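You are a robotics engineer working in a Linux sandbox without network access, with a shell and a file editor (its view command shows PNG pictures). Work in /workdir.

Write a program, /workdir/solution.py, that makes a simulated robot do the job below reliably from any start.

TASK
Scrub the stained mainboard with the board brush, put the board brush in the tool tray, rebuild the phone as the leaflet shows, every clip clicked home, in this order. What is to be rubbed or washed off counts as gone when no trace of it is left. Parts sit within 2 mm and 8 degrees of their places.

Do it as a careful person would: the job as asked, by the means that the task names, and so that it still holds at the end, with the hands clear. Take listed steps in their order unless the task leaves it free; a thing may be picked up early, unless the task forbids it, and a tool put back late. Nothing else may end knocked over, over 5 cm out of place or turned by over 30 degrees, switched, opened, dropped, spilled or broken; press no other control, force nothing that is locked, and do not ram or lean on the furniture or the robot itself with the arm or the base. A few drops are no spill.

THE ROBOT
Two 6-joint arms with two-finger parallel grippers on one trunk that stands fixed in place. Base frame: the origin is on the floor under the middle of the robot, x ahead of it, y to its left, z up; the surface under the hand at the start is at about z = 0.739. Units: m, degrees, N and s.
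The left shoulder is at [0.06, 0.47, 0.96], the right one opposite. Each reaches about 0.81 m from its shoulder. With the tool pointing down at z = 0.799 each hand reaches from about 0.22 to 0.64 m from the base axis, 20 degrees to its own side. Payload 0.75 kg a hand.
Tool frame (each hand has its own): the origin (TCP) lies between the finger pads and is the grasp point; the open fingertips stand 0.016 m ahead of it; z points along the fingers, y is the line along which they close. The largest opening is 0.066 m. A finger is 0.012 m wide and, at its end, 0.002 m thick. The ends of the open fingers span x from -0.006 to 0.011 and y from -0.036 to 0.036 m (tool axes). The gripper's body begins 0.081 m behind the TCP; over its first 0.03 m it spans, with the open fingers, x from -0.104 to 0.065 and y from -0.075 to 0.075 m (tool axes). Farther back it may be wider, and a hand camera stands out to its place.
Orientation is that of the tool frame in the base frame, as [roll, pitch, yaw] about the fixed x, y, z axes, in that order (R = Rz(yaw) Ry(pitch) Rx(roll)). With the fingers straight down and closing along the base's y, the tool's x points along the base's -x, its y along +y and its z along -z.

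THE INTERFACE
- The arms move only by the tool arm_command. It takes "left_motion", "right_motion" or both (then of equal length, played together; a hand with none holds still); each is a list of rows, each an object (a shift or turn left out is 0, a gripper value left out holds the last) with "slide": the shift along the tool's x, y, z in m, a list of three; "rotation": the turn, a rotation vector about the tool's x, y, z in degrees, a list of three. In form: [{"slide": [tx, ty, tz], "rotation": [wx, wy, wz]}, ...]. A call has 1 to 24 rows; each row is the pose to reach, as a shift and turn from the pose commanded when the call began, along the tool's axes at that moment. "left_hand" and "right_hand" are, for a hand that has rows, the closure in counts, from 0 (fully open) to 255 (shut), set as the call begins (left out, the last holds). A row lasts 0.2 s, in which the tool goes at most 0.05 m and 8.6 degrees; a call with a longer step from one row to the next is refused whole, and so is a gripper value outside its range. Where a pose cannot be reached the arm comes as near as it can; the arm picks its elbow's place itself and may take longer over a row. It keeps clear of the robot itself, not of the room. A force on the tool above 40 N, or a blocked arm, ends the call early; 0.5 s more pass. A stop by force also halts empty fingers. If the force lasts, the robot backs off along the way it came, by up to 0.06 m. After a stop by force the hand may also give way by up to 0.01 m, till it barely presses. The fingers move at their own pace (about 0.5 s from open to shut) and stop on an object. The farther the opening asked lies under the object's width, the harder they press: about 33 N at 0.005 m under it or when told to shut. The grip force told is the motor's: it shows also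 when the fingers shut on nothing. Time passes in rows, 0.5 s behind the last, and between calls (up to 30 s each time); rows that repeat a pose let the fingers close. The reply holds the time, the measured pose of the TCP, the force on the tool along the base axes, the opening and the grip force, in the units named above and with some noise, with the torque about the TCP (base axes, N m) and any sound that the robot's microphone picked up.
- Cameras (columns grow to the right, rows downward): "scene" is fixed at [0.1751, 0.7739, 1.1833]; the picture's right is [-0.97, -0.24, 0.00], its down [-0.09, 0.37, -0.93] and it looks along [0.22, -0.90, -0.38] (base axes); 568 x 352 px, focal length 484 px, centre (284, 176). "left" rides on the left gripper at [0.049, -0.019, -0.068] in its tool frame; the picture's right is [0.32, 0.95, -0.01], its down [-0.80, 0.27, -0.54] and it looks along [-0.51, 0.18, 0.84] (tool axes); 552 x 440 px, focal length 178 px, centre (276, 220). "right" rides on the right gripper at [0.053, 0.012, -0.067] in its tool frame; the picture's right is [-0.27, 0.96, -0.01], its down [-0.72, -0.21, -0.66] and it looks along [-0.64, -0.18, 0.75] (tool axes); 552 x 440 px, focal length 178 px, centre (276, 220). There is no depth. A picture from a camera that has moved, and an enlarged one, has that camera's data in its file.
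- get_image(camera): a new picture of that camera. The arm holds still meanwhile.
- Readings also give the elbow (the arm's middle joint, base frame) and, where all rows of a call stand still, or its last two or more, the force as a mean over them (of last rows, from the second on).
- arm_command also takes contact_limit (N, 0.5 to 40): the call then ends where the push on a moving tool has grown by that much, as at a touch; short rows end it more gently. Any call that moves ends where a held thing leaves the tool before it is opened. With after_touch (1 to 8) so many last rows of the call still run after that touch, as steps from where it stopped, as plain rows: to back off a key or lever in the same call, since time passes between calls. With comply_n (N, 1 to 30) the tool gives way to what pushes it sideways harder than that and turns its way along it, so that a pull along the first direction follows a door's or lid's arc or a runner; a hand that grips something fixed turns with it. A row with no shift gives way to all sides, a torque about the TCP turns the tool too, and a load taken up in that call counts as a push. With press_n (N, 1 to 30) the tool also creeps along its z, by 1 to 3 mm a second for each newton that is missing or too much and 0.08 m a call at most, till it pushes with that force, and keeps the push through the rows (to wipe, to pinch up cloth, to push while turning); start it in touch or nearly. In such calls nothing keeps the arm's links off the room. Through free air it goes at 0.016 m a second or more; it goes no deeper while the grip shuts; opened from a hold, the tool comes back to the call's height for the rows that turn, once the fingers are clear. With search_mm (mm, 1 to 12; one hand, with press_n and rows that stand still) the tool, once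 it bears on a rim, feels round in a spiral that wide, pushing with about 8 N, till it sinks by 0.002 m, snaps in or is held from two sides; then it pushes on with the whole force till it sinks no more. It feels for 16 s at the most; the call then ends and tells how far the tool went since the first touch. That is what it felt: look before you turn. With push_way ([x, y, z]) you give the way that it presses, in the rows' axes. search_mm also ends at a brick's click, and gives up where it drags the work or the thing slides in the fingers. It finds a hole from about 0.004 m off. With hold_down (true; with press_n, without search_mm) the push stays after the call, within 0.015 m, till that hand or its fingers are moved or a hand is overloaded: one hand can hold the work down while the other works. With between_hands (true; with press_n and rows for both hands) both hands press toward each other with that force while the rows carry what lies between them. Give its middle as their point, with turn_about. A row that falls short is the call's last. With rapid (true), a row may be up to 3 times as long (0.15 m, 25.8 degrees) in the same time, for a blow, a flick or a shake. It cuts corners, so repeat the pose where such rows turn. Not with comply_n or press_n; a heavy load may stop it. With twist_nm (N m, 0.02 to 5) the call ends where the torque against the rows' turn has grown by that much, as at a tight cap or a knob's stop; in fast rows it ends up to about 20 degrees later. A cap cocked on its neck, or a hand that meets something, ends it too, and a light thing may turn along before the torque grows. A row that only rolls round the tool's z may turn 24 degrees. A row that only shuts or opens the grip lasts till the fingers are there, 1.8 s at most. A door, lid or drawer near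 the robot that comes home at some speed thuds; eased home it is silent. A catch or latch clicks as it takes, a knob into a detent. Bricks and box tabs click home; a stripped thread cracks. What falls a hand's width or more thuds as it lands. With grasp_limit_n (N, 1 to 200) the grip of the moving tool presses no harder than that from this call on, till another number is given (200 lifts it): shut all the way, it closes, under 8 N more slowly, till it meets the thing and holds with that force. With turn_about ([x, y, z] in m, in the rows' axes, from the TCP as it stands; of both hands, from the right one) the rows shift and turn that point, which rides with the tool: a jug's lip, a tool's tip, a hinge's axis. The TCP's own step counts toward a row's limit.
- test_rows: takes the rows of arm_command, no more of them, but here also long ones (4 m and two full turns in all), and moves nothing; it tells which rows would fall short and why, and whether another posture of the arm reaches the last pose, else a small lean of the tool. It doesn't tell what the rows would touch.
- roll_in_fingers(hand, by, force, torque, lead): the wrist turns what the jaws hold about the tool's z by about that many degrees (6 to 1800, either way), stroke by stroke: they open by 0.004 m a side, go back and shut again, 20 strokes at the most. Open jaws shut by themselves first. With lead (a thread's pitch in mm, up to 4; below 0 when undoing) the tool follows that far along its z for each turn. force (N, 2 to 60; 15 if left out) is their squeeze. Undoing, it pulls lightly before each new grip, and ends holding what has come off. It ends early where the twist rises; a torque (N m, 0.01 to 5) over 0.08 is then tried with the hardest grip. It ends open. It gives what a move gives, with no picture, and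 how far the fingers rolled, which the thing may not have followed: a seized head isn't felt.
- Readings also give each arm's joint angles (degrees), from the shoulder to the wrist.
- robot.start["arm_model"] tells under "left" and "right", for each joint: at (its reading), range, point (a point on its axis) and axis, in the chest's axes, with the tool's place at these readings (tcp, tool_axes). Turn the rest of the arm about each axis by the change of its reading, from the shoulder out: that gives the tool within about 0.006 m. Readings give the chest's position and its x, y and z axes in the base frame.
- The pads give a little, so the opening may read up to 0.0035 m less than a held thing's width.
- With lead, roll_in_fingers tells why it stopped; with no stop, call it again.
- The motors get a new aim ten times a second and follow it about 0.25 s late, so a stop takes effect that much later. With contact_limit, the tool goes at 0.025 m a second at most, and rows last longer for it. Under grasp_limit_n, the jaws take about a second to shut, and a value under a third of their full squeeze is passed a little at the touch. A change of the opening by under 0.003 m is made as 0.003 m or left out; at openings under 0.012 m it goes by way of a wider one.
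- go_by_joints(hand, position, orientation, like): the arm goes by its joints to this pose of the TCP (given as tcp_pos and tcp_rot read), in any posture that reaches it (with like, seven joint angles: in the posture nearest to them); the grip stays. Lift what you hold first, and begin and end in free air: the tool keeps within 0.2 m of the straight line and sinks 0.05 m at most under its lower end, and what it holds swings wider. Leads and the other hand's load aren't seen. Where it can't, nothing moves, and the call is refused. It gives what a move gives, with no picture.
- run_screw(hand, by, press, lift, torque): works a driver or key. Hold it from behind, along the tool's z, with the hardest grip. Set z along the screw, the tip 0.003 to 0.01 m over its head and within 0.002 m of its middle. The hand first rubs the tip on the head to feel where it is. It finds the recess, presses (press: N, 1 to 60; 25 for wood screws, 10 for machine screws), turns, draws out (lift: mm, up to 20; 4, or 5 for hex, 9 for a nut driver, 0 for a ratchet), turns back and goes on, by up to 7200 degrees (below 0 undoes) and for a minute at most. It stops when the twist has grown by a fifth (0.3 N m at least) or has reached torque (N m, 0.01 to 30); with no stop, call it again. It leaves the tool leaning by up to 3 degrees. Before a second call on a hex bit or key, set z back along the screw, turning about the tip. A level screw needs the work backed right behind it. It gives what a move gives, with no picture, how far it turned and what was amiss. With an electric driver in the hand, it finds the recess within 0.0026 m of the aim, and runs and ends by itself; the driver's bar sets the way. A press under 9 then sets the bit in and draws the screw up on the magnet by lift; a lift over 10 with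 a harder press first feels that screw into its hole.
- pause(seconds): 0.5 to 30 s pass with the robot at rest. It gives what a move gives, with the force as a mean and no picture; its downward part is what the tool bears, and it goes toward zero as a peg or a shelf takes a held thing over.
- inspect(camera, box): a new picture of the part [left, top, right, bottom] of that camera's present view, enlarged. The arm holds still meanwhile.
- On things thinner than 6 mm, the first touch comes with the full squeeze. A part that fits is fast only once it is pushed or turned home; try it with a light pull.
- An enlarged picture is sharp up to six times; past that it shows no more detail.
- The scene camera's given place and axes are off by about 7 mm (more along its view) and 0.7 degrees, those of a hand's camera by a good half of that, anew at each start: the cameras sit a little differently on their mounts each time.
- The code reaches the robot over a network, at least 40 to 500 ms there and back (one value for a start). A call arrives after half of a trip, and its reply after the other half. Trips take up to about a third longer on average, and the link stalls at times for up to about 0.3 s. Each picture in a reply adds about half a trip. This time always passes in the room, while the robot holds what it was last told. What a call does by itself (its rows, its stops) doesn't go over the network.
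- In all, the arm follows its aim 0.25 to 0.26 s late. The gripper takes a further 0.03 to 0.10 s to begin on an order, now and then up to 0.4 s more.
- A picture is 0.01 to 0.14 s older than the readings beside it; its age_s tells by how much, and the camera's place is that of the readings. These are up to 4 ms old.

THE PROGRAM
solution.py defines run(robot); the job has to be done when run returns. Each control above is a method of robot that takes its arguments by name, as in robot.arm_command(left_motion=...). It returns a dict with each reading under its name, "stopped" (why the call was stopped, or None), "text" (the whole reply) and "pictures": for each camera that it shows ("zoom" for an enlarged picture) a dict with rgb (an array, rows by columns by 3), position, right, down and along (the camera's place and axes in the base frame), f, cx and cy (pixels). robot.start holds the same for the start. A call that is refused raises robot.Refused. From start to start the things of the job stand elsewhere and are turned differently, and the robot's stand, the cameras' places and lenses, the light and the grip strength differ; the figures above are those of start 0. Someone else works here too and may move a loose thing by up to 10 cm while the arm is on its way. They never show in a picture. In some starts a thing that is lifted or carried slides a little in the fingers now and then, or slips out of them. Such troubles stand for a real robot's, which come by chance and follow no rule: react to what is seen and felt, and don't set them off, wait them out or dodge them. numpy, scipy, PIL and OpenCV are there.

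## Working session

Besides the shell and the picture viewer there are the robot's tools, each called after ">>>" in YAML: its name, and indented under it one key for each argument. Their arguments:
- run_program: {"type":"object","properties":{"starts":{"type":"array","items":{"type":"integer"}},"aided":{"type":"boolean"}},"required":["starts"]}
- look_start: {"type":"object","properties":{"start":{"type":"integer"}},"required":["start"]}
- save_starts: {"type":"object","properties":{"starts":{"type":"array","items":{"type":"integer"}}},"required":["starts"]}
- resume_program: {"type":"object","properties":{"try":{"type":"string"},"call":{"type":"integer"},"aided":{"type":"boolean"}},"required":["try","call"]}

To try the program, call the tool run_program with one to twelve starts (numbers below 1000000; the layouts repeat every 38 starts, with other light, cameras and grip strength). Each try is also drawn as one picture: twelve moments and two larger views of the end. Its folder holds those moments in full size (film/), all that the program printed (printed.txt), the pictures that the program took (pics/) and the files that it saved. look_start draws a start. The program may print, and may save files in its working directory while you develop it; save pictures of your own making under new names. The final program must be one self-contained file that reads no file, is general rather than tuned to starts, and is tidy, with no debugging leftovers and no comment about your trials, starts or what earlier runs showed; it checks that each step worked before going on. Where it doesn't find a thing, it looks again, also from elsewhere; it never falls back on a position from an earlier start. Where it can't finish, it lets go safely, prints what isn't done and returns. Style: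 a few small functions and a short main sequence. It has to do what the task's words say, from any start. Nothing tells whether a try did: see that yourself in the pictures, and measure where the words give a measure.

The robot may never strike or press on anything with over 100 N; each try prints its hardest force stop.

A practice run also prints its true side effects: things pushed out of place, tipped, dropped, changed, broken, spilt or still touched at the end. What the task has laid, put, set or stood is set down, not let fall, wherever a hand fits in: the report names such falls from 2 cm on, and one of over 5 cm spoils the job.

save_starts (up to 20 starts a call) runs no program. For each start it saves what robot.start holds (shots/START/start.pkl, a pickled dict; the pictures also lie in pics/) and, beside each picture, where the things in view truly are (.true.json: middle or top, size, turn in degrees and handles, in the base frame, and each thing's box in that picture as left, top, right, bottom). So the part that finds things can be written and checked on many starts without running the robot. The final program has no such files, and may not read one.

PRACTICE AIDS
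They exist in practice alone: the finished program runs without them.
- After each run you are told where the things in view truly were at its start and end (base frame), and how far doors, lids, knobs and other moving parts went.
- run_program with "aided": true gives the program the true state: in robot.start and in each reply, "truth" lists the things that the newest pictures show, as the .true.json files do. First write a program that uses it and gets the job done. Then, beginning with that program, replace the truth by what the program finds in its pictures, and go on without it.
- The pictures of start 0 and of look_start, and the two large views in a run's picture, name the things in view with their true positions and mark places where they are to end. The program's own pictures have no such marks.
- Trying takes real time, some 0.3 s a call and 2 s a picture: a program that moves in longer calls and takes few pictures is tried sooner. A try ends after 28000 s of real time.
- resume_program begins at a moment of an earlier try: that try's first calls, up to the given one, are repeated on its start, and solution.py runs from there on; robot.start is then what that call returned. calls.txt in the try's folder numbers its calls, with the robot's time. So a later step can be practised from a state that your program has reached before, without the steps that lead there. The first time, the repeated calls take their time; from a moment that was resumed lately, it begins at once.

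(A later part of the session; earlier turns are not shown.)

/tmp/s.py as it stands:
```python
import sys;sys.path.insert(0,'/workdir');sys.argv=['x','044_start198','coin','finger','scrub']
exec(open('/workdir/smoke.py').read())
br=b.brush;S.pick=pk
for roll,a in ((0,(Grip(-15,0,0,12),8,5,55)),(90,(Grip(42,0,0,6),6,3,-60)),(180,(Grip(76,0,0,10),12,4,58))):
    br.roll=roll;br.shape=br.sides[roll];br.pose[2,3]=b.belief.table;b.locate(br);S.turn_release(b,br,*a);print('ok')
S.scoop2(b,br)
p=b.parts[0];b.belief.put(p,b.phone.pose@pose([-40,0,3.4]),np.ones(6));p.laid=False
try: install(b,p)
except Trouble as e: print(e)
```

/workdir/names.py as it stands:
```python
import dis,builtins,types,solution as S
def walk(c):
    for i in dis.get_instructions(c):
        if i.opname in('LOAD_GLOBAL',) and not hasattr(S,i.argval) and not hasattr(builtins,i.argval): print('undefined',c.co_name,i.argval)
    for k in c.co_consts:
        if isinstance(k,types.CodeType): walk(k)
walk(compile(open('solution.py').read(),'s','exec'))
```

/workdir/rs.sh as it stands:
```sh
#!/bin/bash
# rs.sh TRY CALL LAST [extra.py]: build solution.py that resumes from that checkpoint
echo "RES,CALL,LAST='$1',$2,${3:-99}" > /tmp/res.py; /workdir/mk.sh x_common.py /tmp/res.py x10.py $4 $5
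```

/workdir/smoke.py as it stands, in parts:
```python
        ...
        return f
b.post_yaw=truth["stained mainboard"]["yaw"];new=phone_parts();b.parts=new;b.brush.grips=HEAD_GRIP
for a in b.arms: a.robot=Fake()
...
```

```bash
cd /workdir && cat src/h_bench.py src/i_job.py
```

```text
# --------------------------------------------------------------- the bench

ROUGHLY = 21     # how far off a scan may place a thing
Finding = namedtuple("Finding", "score pose roll sights")


class Scan:
    """A sharp picture of a square of the table from high above, kept to be searched."""

    def __init__(self, arm, aim, height=290, turn=0):
        aim, self.half = np.r_[aim[:2], arm.belief.table + POST], 0.43 * (height + 85)
        travel(arm, overlook(arm, aim, height, turn), opening=66)
        self.plane = pose(aim - self.half / 5 * unit(arm.tool[:3, 0] * [1, 1, 0]))
        arm.snap()
        for corner in box(self.half, self.half):
            arm.snap(apply(self.plane, [*corner, 0]), 1.3 * self.half)
        self.view, eye = arm.sight()[0].flattened(inv(arm.eye) @ self.plane, self.half + 35, 0.7)
        self.eye = arm.eye @ eye
        self.spots = self.survey(1.6).spots(8)
        DEBUG.scan(self, arm)

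    def survey(self, cell):
        survey = Survey(self.view, inv(self.eye) @ self.plane, self.half + 30 * cell, cell)
        survey.background = TRAY_WHITE
        return survey

    def find(self, thing):
        """Where a thing may lie, as (likeness, pose)."""
        shape, lies = thing.shape, thing.lies(1.6)
        if shape.radius < 12:
            found = [max((Survey(self.view, spot, 16, 0.7, shade).find(shape, yaws, 1, attitude)[0]
                          for attitude, yaws in lies[:2] for shade in (1, 0.6)[:1 + thing.loose]), key=first)
                     for spot in self.spots]
        else:
            found = self.survey(np.clip(shape.radius / 30, 1.2, 2)).find(shape, lies[0][1], 2)
        return [(likeness, self.eye @ T) for likeness, T in found]


class Watch:
    """A sight of the table all along the way of a carry, to tell by later where a thing has got to."""

    def __init__(self, item, carry):
        self.item, self.arm, self.origin = item, carry.arm, item.middle
        self.ends = np.array([item.middle, apply(carry.end, TIP)])
        self.ends[:, 2] = carry.arm.belief.table + POST
        self.before = self.look()

    def look(self):
        arm, middle, way = self.arm, self.ends.mean(0), self.ends[1] - self.ends[0]
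        travel(arm, overlook(arm, middle, 260, wrap(heading(middle - SHOULDER[arm.side]) + 90 - heading(way), 180)), opening=66)
        arm.snap()
        for point in np.linspace(*self.ends, 1 + round(norm(way) / 150)):
            arm.snap(point, 280)
        return arm.sight()

    def changes(self):
        """Points at which something has come or gone, the thing's old place last."""
        radius, after = self.item.shape.radius, self.look()
        DEBUG.watch(self, after)
        points = changes(self.before, after, pose(self.ends.mean(0)), np.ptp(self.ends, axis=0).max() / 2 + 160, radius)
        return sorted(points[:4], key=lambda point: norm((point - self.origin)[:2]) < 3 + radius / 2)


def within_reach(point):
    return min(norm((point - shoulder)[:2]) for shoulder in SHOULDER.values()) < 770


def candidates(scans, thing, passed):
    """Points where the scans suggest a thing, the likeliest first, but none near the points passed."""
    points = []
    for likeness, T in sorted((found for scan in scans for found in scan.find(thing)), key=first, reverse=True):
        if within_reach(T[:3, 3]) and all(norm((T[:3, 3] - point)[:2]) > 12 for point in points + passed):
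            points.append(apply(T, thing.shape.face * Z))
    return points


class Bench:
    """The two arms and what they know of the things before them."""

    def __init__(self, robot):
        self.belief = Belief(739)
        self.arms, self.arm = [Arm(robot, self.belief, side) for side in ("left", "right")], None
        self.phone, self.parts = Thing("phone frame", Shape(JIG_TOP + FRAME)), phone_parts()
        self.brush = Item("board brush", 1, HEAD_GRIP, 11, 5)
        self.brush.roughness = np.array([1.5, 0.7, 1.5, 8, 1, 0.7])
        self.brush.sides = {roll: Shape(prisms) for roll, prisms in BRUSH_SIDES.items()}
        self.fitted, self.scans, self.emptied, self.room, self.watch = list(FRAME), [], [], None, None
        self.post_yaw = None    # how the square posts under the small parts are turned

    @property
    def clicks(self):
        return sum(arm.clicks for arm in self.arms)

    def use(self, arm):
        """Make this the working arm, and take the other one out of its way."""
        if arm is not self.arm:
            if self.arm:
                self.arm.go(aloft(self.arm, self.arm.tool), in_reach(self.arm, aloft(self.arm, self.arm.tool, 130), 60))
            self.arm = None
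            for each in sorted(self.arms, key=lambda a: a is arm):
                each.swing(hand_pose([330, (0.6 if each is arm else 0.85) * SHOULDER[each.side][1], 930], 0))
            self.arm = arm
        return arm

    def arm_for(self, point):
        spans = [norm((point - SHOULDER[arm.side])[:2]) for arm in self.arms]
        return self.use(self.arm if self.arm and spans[self.arms.index(self.arm)] < 640 else self.arms[np.argmin(spans)])

    def find_phone(self, arm):
        for aim in ((440, -50), (420, -250), (420, 150)):
            for likeness, T in Scan(arm, aim).find(self.phone):
                DEBUG.say("phone?", likeness, as_vector(T))
                self.belief.put(self.phone, raised(T, self.belief.table + JIG - T[2, 3]), [30, 30, 0, .02, .02, 5])
                travel(arm, overlook(arm, T[:3, 3], 160))
                if look(arm, self.phone, least=0.55, within=40, yaws=np.add.outer([0, 180], [-6, -3, 0, 3, 6]).ravel()):
                    return
        raise Trouble("the phone frame is not to be seen")

    def view_fingers(self, arm):
        """Learn where the camera sits from its view of the fingers."""
        good = 0
        for x, share in ((330, 0.32), (380, 0.6), (350, 0.1)):
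            travel(arm, overlook(arm, np.r_[x, share * SHOULDER[arm.side][1], self.belief.table], 90))
            for opening in (33.13, 66, 8.02):
                arm.grip(opening)
                arm.fingers.shape = Fingers(opening - 0.1)
                for side in (-1, 1) if opening > 30 else (0,):
                    arm.snap(apply(arm.tool, TIP + [0, side * opening / 2, -5]), 45)
                good += arm.see(arm.fingers, 0.65) > 0
            if good > 1:
                return
        raise Trouble(f"the {arm.side} camera does not make out the fingers")

    def calibrate(self, arm):
        """Learn the errors of an arm's joints from views of the phone."""
        self.view_fingers(arm)
        good = 0
        for distance, turn, lean in 2 * [(120, 0, 10), (85, 70, 0), (65, -60, 15), (55, 0, 35), (60, 0, -10)]:
            travel(arm, overlook(arm, self.phone.pose[:3, 3], distance if good else 120, turn, lean), opening=66)
            for x in (-45, 45):
                arm.snap(apply(self.phone.pose, x * X), 120)
            good += arm.see(self.phone, 0.55, within=40) > 0
            if good == 5:
                return
        raise Trouble(f"the {arm.side} camera does not make out the phone frame")

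    def survey(self, turn=0):
        """Scans of the whole bench."""
        scans = []
        for arm in sorted(self.arms, key=lambda a: a is not self.arm):
            inner, outer = self.phone.pose[1, 3] + ([130, 380] if arm.side == "left" else [-110, -290])
            for aim in ((290, inner), (460, inner), (630, inner), (610, outer), (440, outer), (270, outer)):
                scans.append(Scan(self.use(arm), aim, turn=turn))
        return scans

    def get_bearings(self):
        for arm in self.arms:
            self.belief.loosen(arm.slot, self.belief.ARM_DOUBT)
        self.find_phone(self.use(self.arms[1]))
        for arm in self.arms[::-1]:
            self.calibrate(self.use(arm))
            arm.fence = self.phone.pose[1, 3] - 420
            DEBUG.say("cal", self.belief.state[arm.slot], self.belief.table, as_vector(self.phone.pose))
        self.scans = self.survey()
        self.stops(self.brush)

    # finding things

    def surface(self, points):
        """How high over the table the jig, or what is in the phone, comes up under these points."""
        points, shape = apply(inv(self.phone.pose), points), self.phone.shape
        return (JIG + shape.tops[shape.label(points)].clip(0)) * (abs(points[..., :2]) < [97, 55]).all(-1)

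    def unlikely(self, hull, doubt):
        """What speaks against a thing at these points: that it would stick in what is under it, or float over that."""
        surface = self.surface(hull)
        gap = np.percentile(hull[:, 2] - self.belief.table - surface, 10)
        return 0.06 * max(0, -gap - doubt, gap - doubt - (2 if surface.all() else JIG))

    def landing(self, eye, point):
        """Where a small thing that an eye sees in line with a point lies: on the jig, or else down by the trays."""
        high, low = (eye + (point - eye) * (self.belief.table + height - eye[2]) / (point - eye)[2]
                     for height in (JIG + 7, TRAY + 2))
        return high if self.surface(high) else low

    def leads(self, item):
        """Where to look for an item: lists of points, the score that it takes there, and how far off they may be."""
        if item.pose is None:
            yield candidates(self.scans, item, self.emptied)[:5], 1.1, ROUGHLY
        else:
            last = np.r_[item.middle[:2], max(item.middle[2], self.belief.table + self.surface(item.middle) + 2)]
            yield [last], 1.1, 20
            if self.watch and self.watch.item is item:
                self.use(self.watch.arm)
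                item.traces += [self.landing(self.arm.eye[:3, 3], point) for point in self.watch.changes()]
                self.watch = None
            yield item.traces, 0.8, 5 + item.shape.radius / 3
            for turn in (0, 70):
                yield candidates([Scan(self.arm_for(last), last, 240, turn)], item, [])[:3], 1.1, ROUGHLY
            yield [last], 0.75, 20
        item.loose = True
        for turn in (25, -25):
            yield candidates(self.survey(turn), item, [])[:7], 1.05, ROUGHLY

    def sights(self, item, point, height, turn=0):
        """Two sights of a point, from either side."""
        arm, sights = self.arm_for(point), []
        for side in (-17, 17):
            travel(arm, viewpoint(arm, overlook(arm, point, height, turn), point, side), opening=66)
            arm.snap(point, 2 * item.shape.radius + 65)
            if item.small and self.surface(point) and height < 100:
                look(arm, self.phone, within=4)
            sights.append(arm.sight())
        return sights

    def make_out(self, item, sights, point, within):
        """The best fit of an item near a point, on whichever side it may lie."""
        doubt, findings = norm(sights[0][1][:3, 3] - point) / 45, []
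        for roll in item.sides if item.loose else [0]:
            item.shape = item.sides[roll]
            findings.append(Finding(*recognise(item, sights, point, within, lambda hull: self.unlikely(hull, doubt)), roll, sights))
        return max(findings, key=first)

    def inspect(self, item, point, within):
        """Look closely for an item near a point: first from high up if that is a rough one, and all round if in doubt."""
        height = 45 + item.shape.radius
        if within == ROUGHLY:
            found = self.make_out(item, self.sights(item, point, 280), point, within)
            DEBUG.inspected(self, item, point, 280, found)
            if found.score < 0.8:
                return found._replace(score=0)
            point = apply(found.pose, item.shape.face * Z)
        found = self.make_out(item, self.sights(item, point, height), point, within)
        DEBUG.inspected(self, item, point, height, found)
        if item.shape.radius < SHORT and 0.6 < found.score < 1.3 + 0.15 * (tilt(found.pose) > 20):
            found = self.make_out(item, found.sights + self.sights(item, point, height, 100), point, within)
            DEBUG.inspected(self, item, point, height, found)
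            doubtful = item.small and within > 12 and found.score > 0.85
            rivals = [part for part in self.parts if doubtful and part.small and part is not item]
            if any(self.make_out(rival, found.sights, found.pose[:3, 3], 3).score > found.score for rival in rivals):
                DEBUG.say("RIVAL")
                return found._replace(score=0)
        letdowns = sum(norm(found.pose[:2, 3] - place) < 5 for place in item.sightings)
        # The plain underside of a small part looks much like some features of the others.
        decoy = tilt(found.pose) > 150 and any(part.shape.label(apply(inv(part.pose), found.pose[:3, 3])) > 0
                                               for part in self.parts if part is not item and part.pose is not None)
        return found._replace(score=found.score - 0.1 * min(letdowns, 2) - 0.35 * decoy)

    def search(self, item):
        """The first convincing finding of an item, or else the best of all."""
        findings = []
        for points, least, within in self.leads(item):
            findings.append(Finding(0, None, 0, []))
            for point in points:
                if findings[-1].score < least + 0.2 and within_reach(point):
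                    findings[-1] = max(findings[-1], self.inspect(item, point, within), key=first)
            if findings[-1].score > least:
                return findings[-1]
        return max(findings, key=first)

    def locate(self, item):
        """Find an item and measure how it lies."""
        score, T, item.roll, sights = self.search(item)
        if score < 0.7:
            raise Lost(f"the {item.name} is nowhere to be seen")
        item.shape = item.sides[item.roll]
        slope = min(np.ptp(apply(T, item.shape.corners())[:, 2]) - 1, T[2, 3] - self.belief.table)
        flat = tilt(T) < 20 and slope < item.shape.radius / 20
        self.belief.put(item, level(T) if flat else T, [1.5, 1.5, 1.5, *[0.2 if flat else 3] * 2, 2])
        item.clutter = Clutter(item, sights)
        self.emptied.append(item.middle)

    def find_tool_tray(self):
        """The pose of the floor of the long green tray, and its length and width."""
        for shift in ((-170, -170), (-170, -270), (-170, -50), (-70, -170), (-170, 150), (0, -300)):
            aim = np.maximum(self.phone.pose[:3, 3] + [*shift, 0], [280, -np.inf, 0])
            scan = Scan(self.arm_for(aim), aim, 330, heading(aim - SHOULDER[self.arm.side]))
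            red, green, blue = cv2.split(np.log(scan.survey(1).image))
            for least in (0.04, 0.09, 0.14, 0.2):
                mask = cv2.morphologyEx(np.uint8(green > np.maximum(red, blue) + least), cv2.MORPH_OPEN, np.ones((3, 3)))
                for contour in cv2.findContours(mask, cv2.RETR_EXTERNAL, cv2.CHAIN_APPROX_SIMPLE)[0]:
                    centre, size, yaw = cv2.minAreaRect(contour)
                    if 195 < max(size) < 280 and 50 < min(size) < 85 and cv2.contourArea(contour) > 0.9 * np.prod(size):
                        centre = apply(scan.plane, [*np.subtract(centre, len(mask) / 2), TRAY - POST])
                        DEBUG.say("tray", centre, np.round(size), round(yaw), least)
                        return pose(centre, (yaw + 90 * (size[1] > size[0])) * Z), np.array([max(size), min(size)])
        raise Lost("the tool tray is nowhere to be seen")

    def stops(self, item):
        """Level poses of an item on bare table, which is told by the colour around the jig."""
        if not self.arm.load:
            aim = self.phone.pose[:3, 3] * [0.75, 0.4, 0]
            scan = Scan(self.arm, aim, 330, heading(aim - SHOULDER[self.arm.side]))
            survey = scan.survey(3)
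            hue = np.log(cv2.GaussianBlur(survey.image, (0, 0), 0.7)) @ [[1, 0, 0], [-1, 1, 0.25], [0, -1, 0]]
            self.grid = np.diag([1 / 3, 1 / 3, 1, 1]) @ pose(np.full(3, 1.5 * len(hue))) @ inv(scan.plane)
            rim = self.cells(apply(self.phone.pose, np.c_[disc(2) * [135, 95], np.zeros(32)]), hue)
            bare = norm(hue - np.median(hue[rim][survey.shown[rim]], 0), axis=2) < 0.13
            bare = np.uint8(bare & survey.shown & ((features(survey.image)[..., 2:] ** 2).sum(2) < 0.3))
            if item.pose is not None and apply(item.pose, item.shape.corners())[:, 2].max() < self.belief.table + 3:
                own = apply(item.pose, item.shape.corners() + 11 * np.sign(item.shape.corners()))
                cv2.fillPoly(bare, [np.int32(apply(self.grid, own)[:, :2])], 1)
            self.room = 3 * np.subtract(*(cv2.distanceTransform(mask, cv2.DIST_L2, 3) for mask in (bare, 1 - bare)))
            DEBUG.room(survey.image, self.room)
        random, corners = np.random.default_rng(len(self.emptied)), item.shape.corners()
        spots = random.uniform([230, -260, self.belief.table], [self.phone.pose[0, 3] + 30, 260, self.belief.table], (4000, 3))
        spots = spots[np.argsort(-self.room[self.cells(spots, self.room)].clip(0, 30), kind="stable")[:400]]
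        places = np.array([pose(spot, yaw * Z) for spot in spots for yaw in np.arange(random.uniform(0, 15), 360 / item.fold, 15)])
        outline = np.concatenate([np.linspace(corners, np.roll(corners, k, 0), 10) for k in (1, 2)]).reshape(-1, 3)
        room = self.room[self.cells(spread(places, outline), self.room)].min(1)
        return random.permutation(places[room >= min(14, np.sort(room)[-60 - 60 * item.stops_made:][0])])[:240]

    def cells(self, points, image):
        cells = apply(self.grid, points).astype(int).clip(0, len(image) - 1)
        return cells[..., 1], cells[..., 0]


# ----------------------------------------------------------------- the job

TRIES = 20
MISHAPS = Trouble, ValueError, IndexError, cv2.error     # the last three come of pictures that show too little


def take(bench, item, goals):
    """Get an item that has been located into a hand that can bring it to one of the goals. Gives that carry."""
    for _ in range(10):
        item.sightings.append(item.pose[:2, 3])
        carry, direct = plan_leg(bench, item, goals)
        if carry.arm is None:
            raise Trouble(f"no arm can carry the {item.name} to its place")
        DEBUG.say("plan", item.name, carry.arm.side, "direct" if direct else "STOP", np.round(hand_angles(carry.start)),
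                  np.round(hand_angles(carry.end)), carry.width, "cost %.1f" % carry.cost)
        bench.use(carry.arm)
        bench.watch = Watch(item, carry)
        if pick(item, carry, bench.phone) and direct:
            check_load(carry.arm)
            return carry
        if direct:
            raise Trouble(f"the {item.name} sits askew in the fingers")
        set_down(carry.arm, carry.end, bench.belief.table)
        bench.locate(item)
    raise Trouble(f"the {item.name} does not come to lie the right way")


def recover(bench):
    """After a step that failed: get the working hand empty and into free air."""
    arm = bench.arm
    if arm is None:
        return
    item = arm.load
    if item and arm.opening > 2 and "left the tool" not in str(arm.reply["stopped"]):
        item.laid = False
        arm.rise(8)
        arm.swing(in_reach(arm, aloft(arm, arm.tool), 30))
        ends = bench.stops(item) @ inv(level(item.place)) @ arm.tool
        cost = effort(bench, ends)[bench.arms.index(arm)]
        for k in np.argsort(cost)[:np.isfinite(cost).sum()]:
            if route(arm, arm.tool, aloft(arm, ends[k])):
                return set_down(arm, ends[k], bench.belief.table)
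    if item:
        arm.load = None
        bench.belief.put(item, raised(item.place, bench.belief.table + TRAY - item.foot), np.full(6, 10))
    arm.grip(min(66, arm.opening + 6))
    arm.rise(max(10, bench.belief.table + 60 - arm.tip[2]), pace=8)
    arm.swing(in_reach(arm, raised(arm.tool, 10), 30))


def persist(bench, step, *arguments):
    """Try a step till it works."""
    for attempt in range(TRIES):
        try:
            if attempt:
                recover(bench)
            return step(bench, *arguments)
        except MISHAPS as trouble:
            DEBUG.trouble(trouble)
            if attempt == TRIES - 1:
                raise


def stand_up(bench, brush):
    """Bring the brush, which has rolled over, onto bare table, and scoop it back onto its bristles by quarter turns."""
    carry = take(bench, brush, bench.stops(brush))
    set_down(carry.arm, carry.end, bench.belief.table)
    for _ in range(6):
        bench.locate(brush)
        if not brush.roll:
            return
        scoop(bench, brush)
    raise Trouble(f"the {brush.name} does not come to stand on its bristles")


def scoop(bench, brush, opening=45):
    arm, T, way = plan_scoop(bench, brush, opening)
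    travel(bench.use(arm), raised(T, 22), opening=opening)
    arm.steer(raised(T, 20), fingertips(opening, 0), 1.5, 2, 6)
    feel_ground(arm, brush)
    arc = (0, 2), (9, 1.5), (11.5, 6), (15, 10), (20, 12.5), (24, 13.5), (18, 25)
    arm.go(*[pose(ahead * way + up * Z) @ arm.tool for ahead, up in arc], pace=2.5)


def stains(arm, board, T):
    """Look at the board past the brush from two sides. Gives the points of it that are browner than its own colours."""
    points, grid = [], np.dstack(np.meshgrid(*2 * [np.arange(-33, 33, 0.5)]))
    labels = np.array([board.shape.label(grid + shift) for shift in disc(2)[::4]])
    arm.belief.loosen(board.slot, [1, 1, 0, 0, 0, 1])
    for side in (-30, 30):
        travel(arm, viewpoint(arm, T, apply(board.pose, BOARD_MIDDLE), side))
        if not look(arm, board, within=8, hiding=[arm.load]):
            continue
        image, shown = top_view(arm.view, board.seen @ pose(2.5 * Z), 33, 0.5)
        bare, metal = (shown & np.isin(labels, kinds).all(0) for kinds in ([1], [2, 3]))
        if bare.sum() > 3000 and metal.any():
            redness = image[bare, 0] / image[bare, 2]
            teal = np.median(image[bare][redness < np.percentile(redness, 33)], 0)
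            brown = bare * (image @ unit(np.cross(teal, np.median(image[metal], 0)))) / norm(teal)
            points.append(grid[percentile_filter(brown, 35, 7) > 0.02])
    DEBUG.say("stains", [len(p) for p in points])
    if not points:
        raise Trouble(f"the {board.name} is not where it was")
    return np.concatenate(points)


def scrub(bench, board):
    """Brush the board till no stain shows and then once more, and lay the brush back."""
    brush = bench.brush
    bench.locate(board)
    if bench.post_yaw is None:
        bench.post_yaw = heading(board.pose[:, 0])
    middle = apply(board.pose, BOARD_MIDDLE)
    yaw = heading(min((middle - shoulder for shoulder in SHOULDER.values()), key=norm))
    bench.locate(brush)
    if brush.roll:
        stand_up(bench, brush)
    carry = take(bench, brush, [pose(middle, yaw * Z) @ inv(BRISTLES)])
    for _ in range(6):
        left = stains(carry.arm, board, carry.end)
        spot = np.r_[np.mean([*left, BOARD_MIDDLE[:2]], 0), BOARD_MIDDLE[2]]
        rub(carry.arm, pose(apply(board.pose, spot), yaw * Z))
        if not len(left):
            return set_down(carry.arm, carry.start, bench.belief.table)
    raise Trouble(f"the stain does not come off the {board.name}")


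def stow(bench, brush):
    """Put the brush in the tool tray."""
    brush.grips, brush.waist = HANDLE_GRIPS, 8
    tray, _ = bench.find_tool_tray()
    bench.locate(brush)
    carry = take(bench, brush, [tray @ pose(y * Y, yaw * Z) for y in (-5, 0, 5) for yaw in (0, 180)])
    set_down(carry.arm, carry.end, tray[2, 3])
    tray, size = bench.find_tool_tray()
    bench.locate(brush)
    if (abs(apply(inv(tray) @ brush.pose, brush.shape.corners())) > [*size / 2, 8]).any():
        raise Trouble(f"the {brush.name} does not lie in the tool tray")


def lay_finger_on(bench, part):
    """Touch a part in the phone. Gives how much higher it feels than it will be when it is home."""
    arm, T, opening = plan_touch(bench, part)
    aim = tied(T, bench.phone)
    examine(bench.use(arm), bench.phone, T, [part], spare=2)
    height = touch(arm, aim(), opening)
    DEBUG.say("touch", arm.side, arm.tip - apply(aim(), TIP), "height %.2f" % height)
    return height


def settle(bench, part):
    """Slide a part that lies about its seat into it and press it, till it looks right and has clicked or lies low."""
    radius, pressed, slips = part.shape.radius, False, 0
    for attempt in range(9):
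        clicked = part.clip and bench.clicks > part.clicks_before
        if clicked and not part.thin:
            return
        error = misfit(bench.arm, bench.phone, part)
        if error is None or slips == 2:
            part.laid = clicked
            raise Trouble(f"the {part.name} is not at its seat")
        askew = max(norm(error[:2]) / 1.15, norm(error[3:5]) / (2 + 60 / radius), abs(error[5]) / 4)
        if clicked and askew < 1.5 + 0.1 * attempt:
            return
        if askew > 3 + radius / 8:
            break
        height = lay_finger_on(bench, part)
        arm, home = bench.arm, not part.clip and max(askew, height / (0.45 + radius / 100)) < 1 + attempt / 12
        if height < -1.5:
            home, slips = False, slips + 1
        elif not home and (askew > 1 or pressed and (norm(error[:2]) > 0.5 or not part.clip)):
            way = part.pose[:3, :2] @ (np.radians([error[4], -error[3]]) * radius / 2 - error[:2])
            arm.drag(unit(way * [1, 1, 0]) * (norm(error[:2]) + (0 if part.thin and part.clip else 0.7)), -error[5])
            pressed = False
        elif not home:
            press(arm, 30 if part.clip else 20 if part.small else 10)
            pressed = True
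        arm.rise(12, pace=5)
        if home:
            return
    part.stuck = not (part.clip and bench.clicks > part.clicks_before)
    raise Trouble(f"the {part.name} does not go home")


def install(bench, part):
    """Put a part in the phone. One that lies about its seat already is only taken out if it is stuck there."""
    phone = bench.phone
    phone.shape = Shape(JIG_TOP * part.broad + bench.fitted)
    if part.clicks_before is None:
        part.clicks_before = bench.clicks
    if not part.laid:
        bench.locate(part)
    if part.stuck or not part.laid:
        part.stuck = False
        carry = take(bench, part, [phone.pose @ T for T in part.ways_in])
        lay_in(carry.arm, phone, part.ways_in[carry.goal])
    settle(bench, part)
    part.loose = False
    bench.fitted += moved(part.shape.prisms, part.nearest_seat(inv(phone.pose) @ part.pose))


def steps(bench):
    """The job, as what each step is called, its function and what that is about."""
    board = next(part for part in bench.parts if "mainboard" in part.name)
    return ([("looking over the bench", Bench.get_bearings), (f"scrubbing the {board.name}", scrub, board),
             (f"putting away the {bench.brush.name}", stow, bench.brush)]
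            + [(f"fitting the {part.name}", install, part) for part in bench.parts])


def run(robot):
    bench = Bench(robot)
    to_do = steps(bench)
    try:
        while to_do:
            persist(bench, *to_do[0][1:])
            to_do.pop(0)
        print("The job is done.")
    except (Lost, *MISHAPS) as mishap:
        print(f"Giving up, as {mishap}. Not done: {', '.join(step[0] for step in to_do)}.")
    with suppress(*MISHAPS):
        persist(bench, recover)
        bench.use(None)
```

```bash
cd /workdir && sed -i 's/b.brush.grips=HEAD_GRIP$/b.brush.grips=HEAD_GRIP;b.brush.chunky=False/' smoke.py && ./rs.sh x 0 99 x14.py && python3 names.py; timeout 200 python3 -u /tmp/s.py 2>&1 | tail -12 | cut -c1-200
```

```text
undefined main T0
undefined main T0
scrubbing the stained mainboard the board brush gives way in the fingers 0s
fitting the coin motor the coin motor is not at its seat 4s
fitting the fingerprint sensor the fingerprint sensor is not at its seat 1s
ok
ok
ok
the selfie camera is not at its seat
```

```bash
cd /workdir && cat src/f_plan.py src/g_hand.py
```

```text
# ---------------------------------------------------------------- planning

CARRY = 46      # how high over the table the fingertips travel
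BODY = np.c_[polygon(65, 25, 0, 50, -104, 25, -104, -25, 0, -50, 65, -25), np.full(6, -81)]    # the gripper's corners
CAMERA = np.array([51, 0, -68])
SHANKS = np.concatenate([Fingers(20).blades(length) for length in (25, 50)])[:, [4, 7]].reshape(-1, 3)


def hand_angles(T):
    """The yaw, the lean and the bank of a tool pose."""
    return heading(T[:, 1]) - 90, heading(-T[2, [2, 0]]), np.degrees(np.arcsin(T[2, 1]))


def spread(poses, points):
    """The points at each of many poses."""
    return points @ np.swapaxes(poses[..., :3, :3], -1, -2) + poses[..., None, :3, 3]


def off_trunk(T):
    """How far the gripper's body stays from the robot's own at these tool poses."""
    return (spread(T, BODY) @ [1, 0, 0.3]).min(-1) - 434


def strain(arm, T):
    """How awkward tool poses are for an arm; infinite where it cannot take them."""
    q = inverse(arm.side, T) - arm.offsets(np.array([0, 62, 45, 0, 45, 0]))
    _, lift, elbow, twist, bend, roll = np.moveaxis(abs(q), -1, 0)
    lean = np.degrees(np.arccos(np.clip(-T[..., 2, 2], -1, 1)))
    terms = [lean / 40, (55 - elbow) / 15, (lift - 64) / 4, twist / 70, (28 - bend) / 15, roll / 300, 1 - off_trunk(T) / 35]
    possible = np.all([lift < 70, elbow > 20, twist < 100, bend > 15, bend < 118, roll < 160, lean < 62, terms[-1] < 1], 0)
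    return np.where(possible, np.square(np.maximum(terms, 0)).sum(0), np.inf)


def effort(bench, T):
    """The strain of tool poses for each arm; infinite too where the hand would meet the jig or the trays."""
    cost = np.array([strain(arm, T) for arm in bench.arms])
    some = np.isfinite(cost).any(0)
    x, y, z = np.moveaxis(spread(inv(bench.phone.pose) @ T[some], np.r_[BODY, SHANKS]), -1, 0)
    blocked = ((abs(x) < 102) & (abs(y) < 60) & (z < 7)).any(1) | (z[:, :len(BODY)] < 16 - JIG).any(1)
    cost[:, some] += np.where(blocked, np.inf, 0)
    return cost


def aloft(arm, T, height=CARRY):
    return raised(T, max(0, arm.belief.table + height - apply(T, TIP)[2]))


def in_reach(arm, T, elbow=45):
    """The pose, shifted as far as it takes to keep the hand over the bench and the elbow bent."""
    T = pose([max(0, 25 - off_trunk(T)), max(0, arm.fence - T[1, 3]), 0]) @ T
    inward = pose(-2 * unit((T[:3, 3] - SHOULDER[arm.side]) * [T[0, 3] > 330, 1, 0]))
    while arm.joints_for(T)[2] < elbow:
        T = inward @ T
    return T


def route(arm, A, B):
    """Tool poses from A to B along which the wrist stays within its limits and a held thing stays level."""
    (yaw_a, *tilts_a), (yaw_b, *tilts_b) = hand_angles(A), hand_angles(B)
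    q_a, q_b = arm.joints_for(A), arm.joints_for(B)
    turn = wrap(yaw_b - yaw_a)
    for turn in (turn, turn - np.copysign(360, turn)):
        a, b = np.r_[apply(A, TIP), yaw_a, tilts_a], np.r_[apply(B, TIP), yaw_a + turn, tilts_b]
        stops = np.linspace(a, b, int(max(norm((b - a)[:3]) / 29, norm((b - a)[3:]) / 6.3)) + 2)
        path = [in_reach(arm, hand_pose(s[:3], *s[3:]), min(40, q_a[2], q_b[2])) for s in stops[1:-1]] + [B]
        q = np.array([q_a] + [arm.joints_for(T) for T in path])
        if abs(np.diff(q, axis=0)).max() < 45 and abs(q[1:, [3, 5]]).max() < 172 and q[:, 4].max() < 124:
            return path
    return None


def pinch(lean, depth):
    """The tool pose with the blades centred on the origin and their lowest corner so far under it."""
    T = hand_pose(0 * Z, 0, lean)
    T = raised(T, -depth - lowest(T))
    blade = apply(T, np.r_[BLADE_END[1:3], BLADE_END[1:3] + 30 * BLADE_TAPER[1:3]])
    corner = blade[:2, 2].argmin()
    sides = [np.interp(0, blade[i, 2] + [0, 1e-3, 2e-3], blade[i, 0]) for i in ([corner, 0, 2], [corner, 1, 3])]
    return pose(-np.mean(sides) * X) @ T


def on_posts(item, table):
    return tilt(item.pose) < 10 and (POST + TRAY) / 2 < item.pose[2, 3] - table < JIG


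def ground(item, table):
    """The height of what is under the fingers beside an item."""
    return item.foot - (POST - TRAY) * on_posts(item, table)


def lies_true(item):
    """Whether an item is so large and flat that its tilt can be trusted, and the hand has to follow it."""
    return isinstance(item, Part) and not item.small


def grasps(bench, item):
    """All ways to pinch an item where it lies: tool poses, widths, and what speaks against each, anywhere and here."""
    options, floor, raised_up = [], ground(item, bench.belief.table), on_posts(item, bench.belief.table)
    for grip in HANDLE_GRIPS[1:3] if item.roll else item.grips:
        centre, closing = apply(item.pose, [grip.x, grip.y, item.waist]), (item.pose @ spin(grip.yaw * Z))[:3, 1]
        slope = closing[2] * (lies_true(item) and abs(closing[2]) < 0.55)
        jaws = pose(centre, (heading(closing) - 90) * Z) @ spin(np.degrees(np.arcsin(slope)) * X)
        fingers = Fingers(grip.width + 6).outline()[::7]
        at_corners = raised_up and item.fold == 24 and abs(wrap(heading(closing) - bench.post_yaw, 90)) > 14
        bottom = item.foot + 0.2 if at_corners else floor + abs(slope) * grip.width / 2 + 0.75 * item.chunky
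        for lean in range(-40, 51, 5):
            T = pinch(lean, min(item.depth, grip.depth, centre[2] - bottom))
            for flip, shift in product((0, 180), (0,) if item.thin else (0, -3.5, 3.5)):
                G = jaws @ spin(flip * Z) @ pose(shift * X) @ T
                on_item = inv(item.pose) @ G
                crowded = 1e3 * (grip.against >= 3) if raised_up else 25 * item.clutter(apply(on_item, fingers))
                missed = sum(np.exp(-(norm(as_vector(inv(on_item) @ M)[3:]) / 25) ** 2) for M in item.misses)
                edge_on = item.thin * (max(0, 28 - abs(apply(on_item, CAMERA)[2])) / 6) ** 2
                options.append((G, grip.width, grip.against + abs(shift) / 4,
                                15 * closing[2] ** 2 + crowded + 2 * missed + edge_on + 3 * at_corners))
    starts, widths, against, here = (np.array(column) for column in zip(*options))
    over = hindrance(bench.phone, starts, widths)
    starts[:, 2, 3] += np.minimum(over, item.shape.face / 3) * (len(item.misses) % 2 == 0)
    return starts, widths, against, here + over ** 2


def hindrance(phone, T, widths):
    """How far fingers round things of these widths have to stay over the tool poses T, to clear what is in the phone."""
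    tips = spread(inv(phone.pose) @ T, np.array([np.concatenate(Fingers(width + 3).blades(4)) for width in widths]))
    near, over = (abs(tips[..., :2]) < [80, 40]).all(-1).any(-1), np.zeros(T.shape[:-2])
    over[near] = np.maximum(0, -phone.shape.clearance(tips[near], 2.5))
    return over


def easiest(bench, cost, starts, ends, widths):
    """Of the ways to carry, indexed by arm, end and grasp, the cheapest that a wrist can follow."""
    for a, end, g in zip(*np.unravel_index(np.argsort(cost, None)[:150], cost.shape)):
        arm = bench.arms[a]
        if np.isfinite(cost[a, end, g]) and route(arm, aloft(arm, starts[g]), aloft(arm, ends[end, g])):
            return Carry(arm, starts[g], widths[g], ends[end, g], end, cost[a, end, g])
    return Carry(None, None, 0, None, 0, np.inf)


Carry = namedtuple("Carry", "arm start width end goal cost")


def plan_carry(bench, item, goals, stops=()):
    """The first leg of the easiest way to one of the goals, if need be by way of stops on the table."""
    starts, widths, against, here = grasps(bench, item)
    ends = np.array([*goals, *stops])[:, None] @ inv(item.pose if lies_true(item) else level(item.pose)) @ starts
    cost, is_stop = effort(bench, ends), np.arange(len(ends)) >= len(goals)
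    cost[:, ~is_stop] += (hindrance(bench.phone, ends[~is_stop], widths) / 3) ** 2
    rest = np.array([4 * (tilt(goal) > 3) for goal in goals] + [np.inf] * len(stops), float)
    for _ in range(2):
        onward = (cost + rest[:, None]).min(1, keepdims=True) + against
        rest[is_stop] = 1.5 + 1.5 * item.thin + 2 * item.stops_made + (cost + onward).min((0, 2))[is_stop]
    rest += norm(ends[:, 0, :3, 1] - starts[0, :3, 1], axis=1) * item.shape.radius / 150
    return easiest(bench, (effort(bench, starts) + against + here)[:, None] + cost + rest[:, None], starts, ends, widths)


def plan_turn(bench, item, stops):
    """The carry to one of the stops that turns an item farthest toward upright."""
    starts, widths, against, here = grasps(bench, item)
    options = [(stop[:3, 3] + height * Z, heading(stop[:3, 3] - shoulder), lean) for stop in stops[::len(stops) // 6 + 1]
               for shoulder in SHOULDER.values() for lean in range(-45, 61, 5) for height in (8, 14, 20)]
    ends = np.array([hand_pose(*option) for option in options])
    up = unit(item.pose[:3, 2] @ starts[:, :3, :3] * [1, 0, 1])
    askew = np.degrees(np.arccos(np.clip(ends[:, 2, :3] @ up.T, -1, 1)))
    release = effort(bench, ends) + [(tip[2] - bench.belief.table) / 15 for tip, _, _ in options]
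    cost = (effort(bench, starts) + against + here)[:, None] + release[..., None] + askew / 12 + 5 * (askew > 91)
    return easiest(bench, cost, starts, np.broadcast_to(ends[:, None], (*askew.shape, 4, 4)), widths)


def plan_leg(bench, item, goals):
    """The next carry on an item's way to one of the goals, and whether it is the last."""
    if tilt(item.pose) > (12 if item.shape.radius < SHORT else 50):
        return plan_turn(bench, item, bench.stops(item)), False
    if tilt(item.pose) > 12:
        return plan_carry(bench, item, bench.stops(item)), False
    carry = plan_carry(bench, item, goals)
    if carry.cost > 3 + 2 * item.stops_made:
        carry = plan_carry(bench, item, goals, bench.stops(item))
    item.stops_made += carry.goal >= len(goals)
    return carry, carry.goal < len(goals)


def plan_scoop(bench, brush, opening):
    """The arm and the tool pose that set one finger aslant behind the brush, and the way in which it is to roll."""
    behind = [pose([40 if brush.roll % 180 else 76, -12 * side, 0], 90 * (1 - side) * Z) for side in (-1, 1) if brush.roll != -90 * side]
    poses = np.array([level(brush.pose) @ T @ spin(30 * X) @ pose(opening / 2 * Y) @ hand_pose(0 * Z, yaw, lean)
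                      for T in behind for yaw in (0, 180) for lean in range(-20, 21, 10)])
    cost = effort(bench, poses)
    if not np.isfinite(cost.min()):
        raise Trouble(f"no finger gets behind the {brush.name}")
    a, k = np.unravel_index(cost.argmin(), cost.shape)
    return bench.arms[a], poses[k], unit(poses[k, :3, 1] * poses[k, 2, 1] * [1, 1, 0])


def plan_touch(bench, part):
    """The arm, the tool pose and the opening that best bring a corner of each fingertip onto a part in the phone."""
    T = bench.phone.pose @ part.nearest_seat(inv(bench.phone.pose) @ part.pose)
    point = np.r_[apply(part.pose, part.button)[:2], apply(T, part.button)[2]]
    yaws, leans = np.transpose(list(product(range(0, 360, 15), (-20, -12, 12, 16, 20, 25, 30, 35, 40, 45, 50))))
    poses = np.array([hand_pose(point, heading(part.pose[:, 0]) + yaw, lean) @ pose([-TIP_WIDTH / 2 * np.sign(lean), 0, 0.2])
                      for yaw, lean in zip(yaws, leans)])
    openings = [(part.span / (abs(spin(yaw * Z)[:2, 1]) + 1e-6)).min() for yaw in yaws]
    room = np.array([bench.phone.shape.clearance(apply(inv(bench.phone.pose) @ G, Fingers(opening).outline()[::3]), 1.5)
                     for G, opening in zip(poses, openings)])
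    twisting = (yaws % 90 > 0) * np.ptp(part.span)
    cost = (effort(bench, poses) + 3 * np.minimum(room - 0.3, 0) ** 2 + twisting
            + [np.minimum(strain(arm, raised(poses, -30)), 20) + 0.5 * (arm is not bench.arm) for arm in bench.arms])
    if not np.isfinite(cost.min()):
        raise Trouble(f"no fingertip gets to the {part.name}")
    a, k = np.unravel_index(cost.argmin(), cost.shape)
    return bench.arms[a], poses[k], openings[k]


# ---------------------------------------------------------------- handling

JIG_PLAY = [.5, .5, 0, 0, 0, .4]    # how far a touch may shift and turn the frame in the jig


def travel(arm, T, **options):
    """Bring the tool to a pose over the things on the table."""
    start, end = aloft(arm, arm.tool), aloft(arm, T)
    path = route(arm, start, end)
    if path:
        arm.go(start, *path, pace=16 if arm.load else 30, **options)
    elif arm.load:
        raise Trouble(f"the wrist cannot turn the {arm.load.name} that far")
    else:
        arm.go(in_reach(arm, aloft(arm, start, 130)))
        arm.swing(in_reach(arm, aloft(arm, end, 130)))
        arm.go(end, **options)
    if T[2, 3] < end[2, 3] - 1:
        arm.go(T, pace=10)


def overlook(arm, point, distance, turn=0, least_lean=0):
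    """A tool pose that points at the point from this high over it, leaning as little as the arm's reach allows."""
    yaw = heading(point - SHOULDER[arm.side])
    options = np.array([hand_pose(point, yaw, lean) @ spin(turn * Z) @ pose([-8, 0, -distance / np.cos(np.radians(lean))])
                        for lean in range(least_lean, 55, 5)])
    return in_reach(arm, options[np.argmin(strain(arm, options) + np.arange(len(options)) / 4)], 30)


def viewpoint(arm, T, point, side):
    """A tool pose turned like T, from which the camera sees the point past the fingers, so many degrees to one side."""
    T = aloft(arm, T)
    eye, ray = (T @ arm.mount)[:3, 3], T[:3, :3] @ np.tan(np.radians([-12, side, 45]))
    return in_reach(arm, pose(point - eye - ray * (point - eye)[2] / ray[2]) @ T, 30)


def look(arm, thing, **options):
    arm.snap(thing.middle, 2 * thing.shape.radius + 16 + 2 * options.get("within", 0))
    return arm.see(thing, **options)


def follow(arm, thing):
    """Look at a thing again, trusting this view most for where it lies across."""
    arm.belief.loosen(thing.slot, [.4, .4, .1, 0, 0, .2])
    if not look(arm, thing, least=0.25):
        raise Trouble(f"the {thing.name} is not where it was")


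def examine(arm, thing, T, hiding=(), spare=0):
    """Measure where a thing is from two sides, with the hand turned as in T. So many of the views may fail."""
    for side, within in ((-20, 12), (20, 5)):
        travel(arm, viewpoint(arm, T, apply(T, TIP), side), opening=None if arm.load else 66)
        if thing.shape.radius > 60:
            arm.snap(apply(T, TIP), 100)
        spare -= not look(arm, thing, within=within, hiding=hiding)
        if spare < 0:
            raise Trouble(f"the {thing.name} is not where it was")


def tied(T, thing):
    """A function that gives the pose T, shifted and turned about the vertical as the thing has been since."""
    then = thing.pose
    return lambda: pose(thing.pose[:3, 3], heading((thing.pose @ inv(then))[:, 0]) * Z) @ pose(-then[:3, 3]) @ T


def alight(arm, T, allowed):
    """Set the fingertips down from just over the pose T, and again if they land more than so many mm off."""
    for slack in (0, 0.1, 0.2, 0.4, 0.7, np.inf):
        arm.steer(raised(T, 5), fingertips(arm.opening, 0), 0.6, 1, 15)
        arm.rise(apply(T, TIP)[2] - arm.tip[2] - 0.5, pace=3)
        if norm((arm.tip - apply(T, TIP))[:2]) < allowed + slack:
            return
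        arm.rise(5)


def feel_ground(arm, item):
    """Set the open fingers down on either side of an item, and so learn how high it lies."""
    floor = ground(item, arm.belief.table)
    arm.rise(floor + 0.5 - arm.lowest, pace=4)
    arm.push(5, arm.tool)
    DEBUG.say("FEEL", item.name, "%.2f" % (arm.lowest - floor), "lean %.0f" % hand_angles(arm.tool)[1], arm.side, arm.force)
    if (-3 if floor < arm.belief.table + JIG else -1.2) < arm.lowest - floor < 3:
        arm.belief.feel(arm, item, arm.lowest - floor)
    arm.push(0.5, arm.tool)


def feel_middle(arm, part, T):
    """Touch the middle of a broad part with the hand turned as in T, and so learn how high it lies."""
    button = apply(part.pose, part.button)
    T = pose(button - apply(T, TIP)) @ T
    higher = touch(arm, raised(T, button[2] - lowest(T)), 20)
    DEBUG.say("FEEL", part.name, "%.2f" % higher, "lean %.0f" % hand_angles(arm.tool)[1], arm.side, arm.force)
    arm.belief.feel(arm, part, higher)
    arm.rise(12, pace=5)


def reach_round(item, carry, phone):
    """Bring the open fingers round an item. Gives the pose in the tool's axes that it will have once they shut."""
    arm, table, pads = carry.arm, carry.arm.belief.table, fingertips(carry.width)
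    raised_up, in_phone, is_part = on_posts(item, table), item.foot > table + JIG + 1.5, isinstance(item, Part)
    landmark = phone if in_phone and item.chunky else item      # single views mistake the frame's ribs for such a part
    grasp, place, item.laid = tied(carry.start, landmark), tied(item.pose, landmark), False
    item.misses.append(inv(item.pose) @ grasp())
    examine(arm, landmark, grasp())
    flat = abs(wrap(tilt(item.pose), 180)) < max(3, 150 / max(15, item.shape.radius))
    if raised_up and is_part and item.broad:
        feel_middle(arm, item, grasp())
    opening = carry.width + 8 + 5 * raised_up - 3 * in_phone
    above = 3 + apply(item.pose, item.shape.hull)[:, 2].max() - lowest(grasp())
    travel(arm, raised(grasp(), above + 2), opening=opening)
    follow(arm, landmark)
    arm.steer(raised(grasp(), above), pads, 1, 2, 15, turn=0.6 if item.thin else 2.5)
    item.loose = True
    if is_part and flat and (item.thin or not in_phone) and not (raised_up and item.shape.radius > 40):
        feel_ground(arm, item)
    goal = lowest(grasp(), opening)
    if item.thin and not flat:
        arm.rise(goal - 1.5 - arm.lowest, pace=3)
    elif goal > ground(item, table) + 0.6 or abs(arm.lowest - goal) > 1.5:
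        arm.rise(goal - arm.lowest, pace=4)
        follow(arm, landmark)
        upright = 0.7 if goal < item.foot - 1 else 0.4 - 0.18 * item.thin + item.roughness[2]
        arm.steer(grasp(), pads * [0.3, 0.5, 1], 0.7 if item.small else 1.3, upright, 20)
        if norm(arm.tip - apply(grasp(), TIP)) > (2.5 if raised_up else 5):
            raise Trouble(f"the fingers do not get round the {item.name}")
    else:
        follow(arm, landmark)
        if item.small and norm((arm.tip - apply(grasp(), TIP))[:2]) > 0.8:
            arm.rise(5)
            alight(arm, grasp(), 0.7)
    if landmark is phone:
        item.pose = place()
    DEBUG.say("before", as_vector(inv(grasp()) @ arm.tool), "low %.2f" % (arm.lowest - item.foot), arm.force)
    return nudge(as_vector(inv(arm.tool) @ grasp()) * [1, 0, 1, 0, 1, 0]) @ inv(grasp()) @ item.pose


def pick(item, carry, phone):
    """Pinch an item as planned, and lift it. Tells whether the fingers have it squarely."""
    arm, held = carry.arm, reach_round(item, carry, phone)
    height = arm.tip[2]
    arm.grip(0, 6, force=3 * (arm.lowest < ground(item, arm.belief.table) + 0.5), grasp_limit_n=15)
    DEBUG.say("SHUT %s %.1f of %.1f" % (item.name, arm.opening, carry.width))
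    squarely = abs(arm.opening + 0.7 - carry.width) < (1.5 if item.small or item.foot > arm.belief.table + JIG else 3.5)
    if arm.opening < 0.5 * min(carry.width, 12) or not squarely and item.foot > arm.belief.table + POST - 4:
        raise Trouble(f"the fingers missed the {item.name}")
    arm.belief.put(item, held, item.roughness + [.5, .5, .2, 1, 1, 1.5], arm)
    arm.load = item
    look(arm, item)
    arm.rise(20)
    DEBUG.say("rose %.1f" % (arm.tip[2] - height))
    if arm.tip[2] < height + 14.5:
        arm.rise(height - arm.tip[2], pace=4)
        let_go(arm, item.place, np.full(6, 3))
        raise Trouble(f"the {item.name} does not come away freely")
    item.misses, item.sightings, item.traces = [], [], []
    return squarely


def check_load(arm):
    """Measure how the load sits in the fingers, where it may have slid."""
    item, before = arm.load, arm.load.pose
    slide = adjoint(inv(item.pose) @ pose(TIP - 2 * Z)) * [3, 0.5, 3, 3, 12, 3]
    arm.snap(item.middle, 2 * item.shape.radius + 22)
    (T, _, S), view = arm.belief.expect(arm, item), arm.sight()[0]
    still = fit(view, item.shape, T, S + 0.04 ** 2 * slide @ slide.T)[0]
    slid = max(fit(view, item.shape, T, S + slide @ slide.T, hint)[0] for hint in arm.hints(item, 9))
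    DEBUG.say("  load %.2f %.2f" % (still, slid))
    for share in (1,) if slid > max(0.4, still + 0.15) else (0.04, 0.2, 1):
        arm.belief.loosen(item.slot, share * slide)
        if arm.see(item, 0.18, within=9 * (share == 1)):
            break
    else:
        raise Trouble(f"the {item.name} is not to be seen in the fingers")
    if tilt(inv(before) @ item.pose) > 22:
        raise Trouble(f"the {item.name} has swung round in the fingers")


def let_go(arm, T, doubt):
    """Open the fingers a little, expect their load at T, and draw them away: sideways first, if one is under it."""
    item, arm.load = arm.load, None
    arm.belief.put(item, T, doubt)
    arm.grip(arm.opening + 4.5 + 5 * item.roughness[1])
    if abs(hand_angles(arm.tool)[2]) > 30:
        arm.go(pose(-25 * unit(arm.tool[:3, 2] * [1, 1, 0]) + 3 * Z) @ arm.tool, pace=4)
    arm.rise(15)


def set_down(arm, T, floor):
    """Bring the load to the tool pose T, or as near as keeps it and the fingers just off the floor, and let it go."""
    item = arm.load
    lowest = apply(T, np.r_[apply(item.pose, item.shape.hull), BLADE_END])[:, 2].min()
    T = raised(T, max(0, floor + 0.5 - lowest))
    travel(arm, raised(T, 8))
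    arm.steer(raised(T, 6), [TIP], 3, 2, 5)
    arm.rise(apply(T, TIP)[2] - arm.tip[2], pace=3)
    let_go(arm, raised(item.place, floor - item.foot), [2, 2, 1, 3, 3, 3])


def rub(arm, spot, width=25):
    """Stroke the held brush to and fro along the x of the pose spot, working across this width."""
    held = inv(arm.load.pose @ BRISTLES)
    T = spot @ pose(-width / 2 * Y) @ held
    travel(arm, raised(T, 10), opening=0, grasp_limit_n=200)
    arm.steer(raised(T, 6), [TIP], 1.5, 2, 6)
    arm.rise(-9, pace=3)
    arm.push(3, arm.tool)
    spot = raised(spot, arm.tip[2] - apply(T, TIP)[2])
    floor = arm.tip[2] - 3
    strokes = [spot @ pose([13 * (-1) ** k, y, 0]) @ held
               for k, y in enumerate(np.arange(-width / 2 - 2, width / 2 + 4, 0.5).clip(-width / 2, width / 2 + 1))]
    for k in range(0, len(strokes), 7):
        arm.go(*strokes[k:k + 7], pace=7, force=3)
        DEBUG.say("  rub", apply(inv(spot) @ arm.load.place, BRISTLES[:3, 3]), arm.force, arm.opening)
        if arm.tip[2] < floor or arm.opening < 5:
            raise Trouble(f"the {arm.load.name} gives way in the fingers")
    arm.rise(12, pace=4)
    check_load(arm)


def lay_in(arm, phone, seat):
    """Hold the load just over its seat in the phone and let it go."""
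    part, corners = arm.load, arm.load.shape.corners()
    gap, play = 1.5, 0.7 if part.thin and part.clip else 0.5

    def over(gap):
        T = seat @ inv(part.pose)
        points = np.vstack([apply(T, Fingers(arm.opening + wider).outline()) for wider in (0, 2.5, 4.5)]
                           + [apply(seat, part.shape.hull)])
        return phone.pose @ raised(T, gap + max(1.8, -phone.shape.clearance(points, 1)))

    def check():
        arm.snap((phone.pose @ seat)[:3, 3], 120)
        check_load(arm)
        arm.belief.loosen(phone.slot, [.2, .2, 0, 0, 0, .15])
        arm.see(phone, hiding=[part])
        if tilt(inv(arm.tool) @ over(gap)) > 5 and np.isinf(strain(arm, over(gap))):
            raise Trouble(f"the {part.name} has swung round in the fingers")

    arm.belief.loosen(phone.slot, JIG_PLAY)
    examine(arm, phone, over(20), [part], spare=1)
    part.laid = True
    travel(arm, over(6))
    check()
    for _ in range(3):
        if not arm.steer(over(gap), apply(part.pose, corners), 0.6 * play, 0.9, 25):
            gap += 0.6
        check()
        DEBUG.say("hover", as_vector(inv(phone.pose @ seat) @ part.place), arm.force)
        if abs(apply(part.place, corners) - apply(phone.pose @ seat, corners))[:, :2].max() < play:
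            break
    let_go(arm, phone.pose @ raised(seat, 1.4), [.7, .7, 1.5, 3, 3, 2])


def misfit(arm, phone, part):
    """Look at a part in the phone from three sides. Gives the motion from its seat to where it lies, if it is seen."""
    shape, seat, sights = part.shape, part.nearest_seat(inv(phone.pose) @ part.pose), []
    arm.belief.loosen(phone.slot, JIG_PLAY)
    for turn in np.array([100, 0, -100]) * np.copysign(1, arm.q[5] * MIRROR[arm.side][5]):
        T = overlook(arm, part.middle, 30 + shape.radius / 2, turn)
        travel(arm, viewpoint(arm, T, part.middle, 20), opening=66)
        arm.snap(part.middle, 2 * shape.radius + 24)
        seen = look(arm, phone, within=4, hiding=[part])
        sights.append((arm.sight()[0], inv(phone.seen) if seen else inv(phone.pose) @ arm.eye))
    view, eye = sights[0]
    survey = Survey.near(view, inv(eye) @ raised(seat, shape.face + 1), shape, 5)
    starts = seat, inv(phone.pose) @ part.pose, eye @ survey.find(shape, range(-24, 25, 3))[0][1]
    doubt = 1.2, 1.2, .6, 40 / shape.radius, 40 / shape.radius, 3
    quality, T = max((triangulate(shape, sights, start, 0.5, doubt) for start in starts), key=first)
    DEBUG.misfit(arm, part, seat, sights, quality, T, off_colour(shape, sights, T))
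    if quality < (0.33 if shape.radius < SHORT else 0.48):
        return None
    arm.belief.put(part, phone.pose @ T, np.ones(6))
    return as_vector(inv(seat) @ T) * [1, 1, 1, 1, 1, part.fold < 24]


def touch(arm, T, opening):
    """Bear down lightly with the fingertips at the pose T. Gives how far over it they come to rest."""
    travel(arm, raised(T, 6), opening=opening)
    alight(arm, T, 1 + opening / 10)
    arm.push(2.5, arm.tool)
    return arm.lowest - lowest(T)


def press(arm, limit):
    """Bear down harder and harder, up to a force or a step past a click, or till the fingertips slide off."""
    T, clicks, out = arm.tool, arm.clicks, []
    for force in range(7, limit + 10, 5):
        clicked = arm.clicks > clicks
        arm.push(force, T)
        out.append("%d:%.1f/%d%s" % (force, (arm.tip - apply(T, TIP))[2], arm.force[2], "C" * (arm.clicks - clicks)))
        if clicked or arm.force[2] > limit or norm(arm.tip - apply(T, TIP)) > 3.5:
            break
    DEBUG.say("press", np.round(hand_angles(T)), (arm.tip - apply(T, TIP)) @ spin(hand_angles(T)[0] * Z)[:3, :3], *out)
    arm.push(0, T)
```

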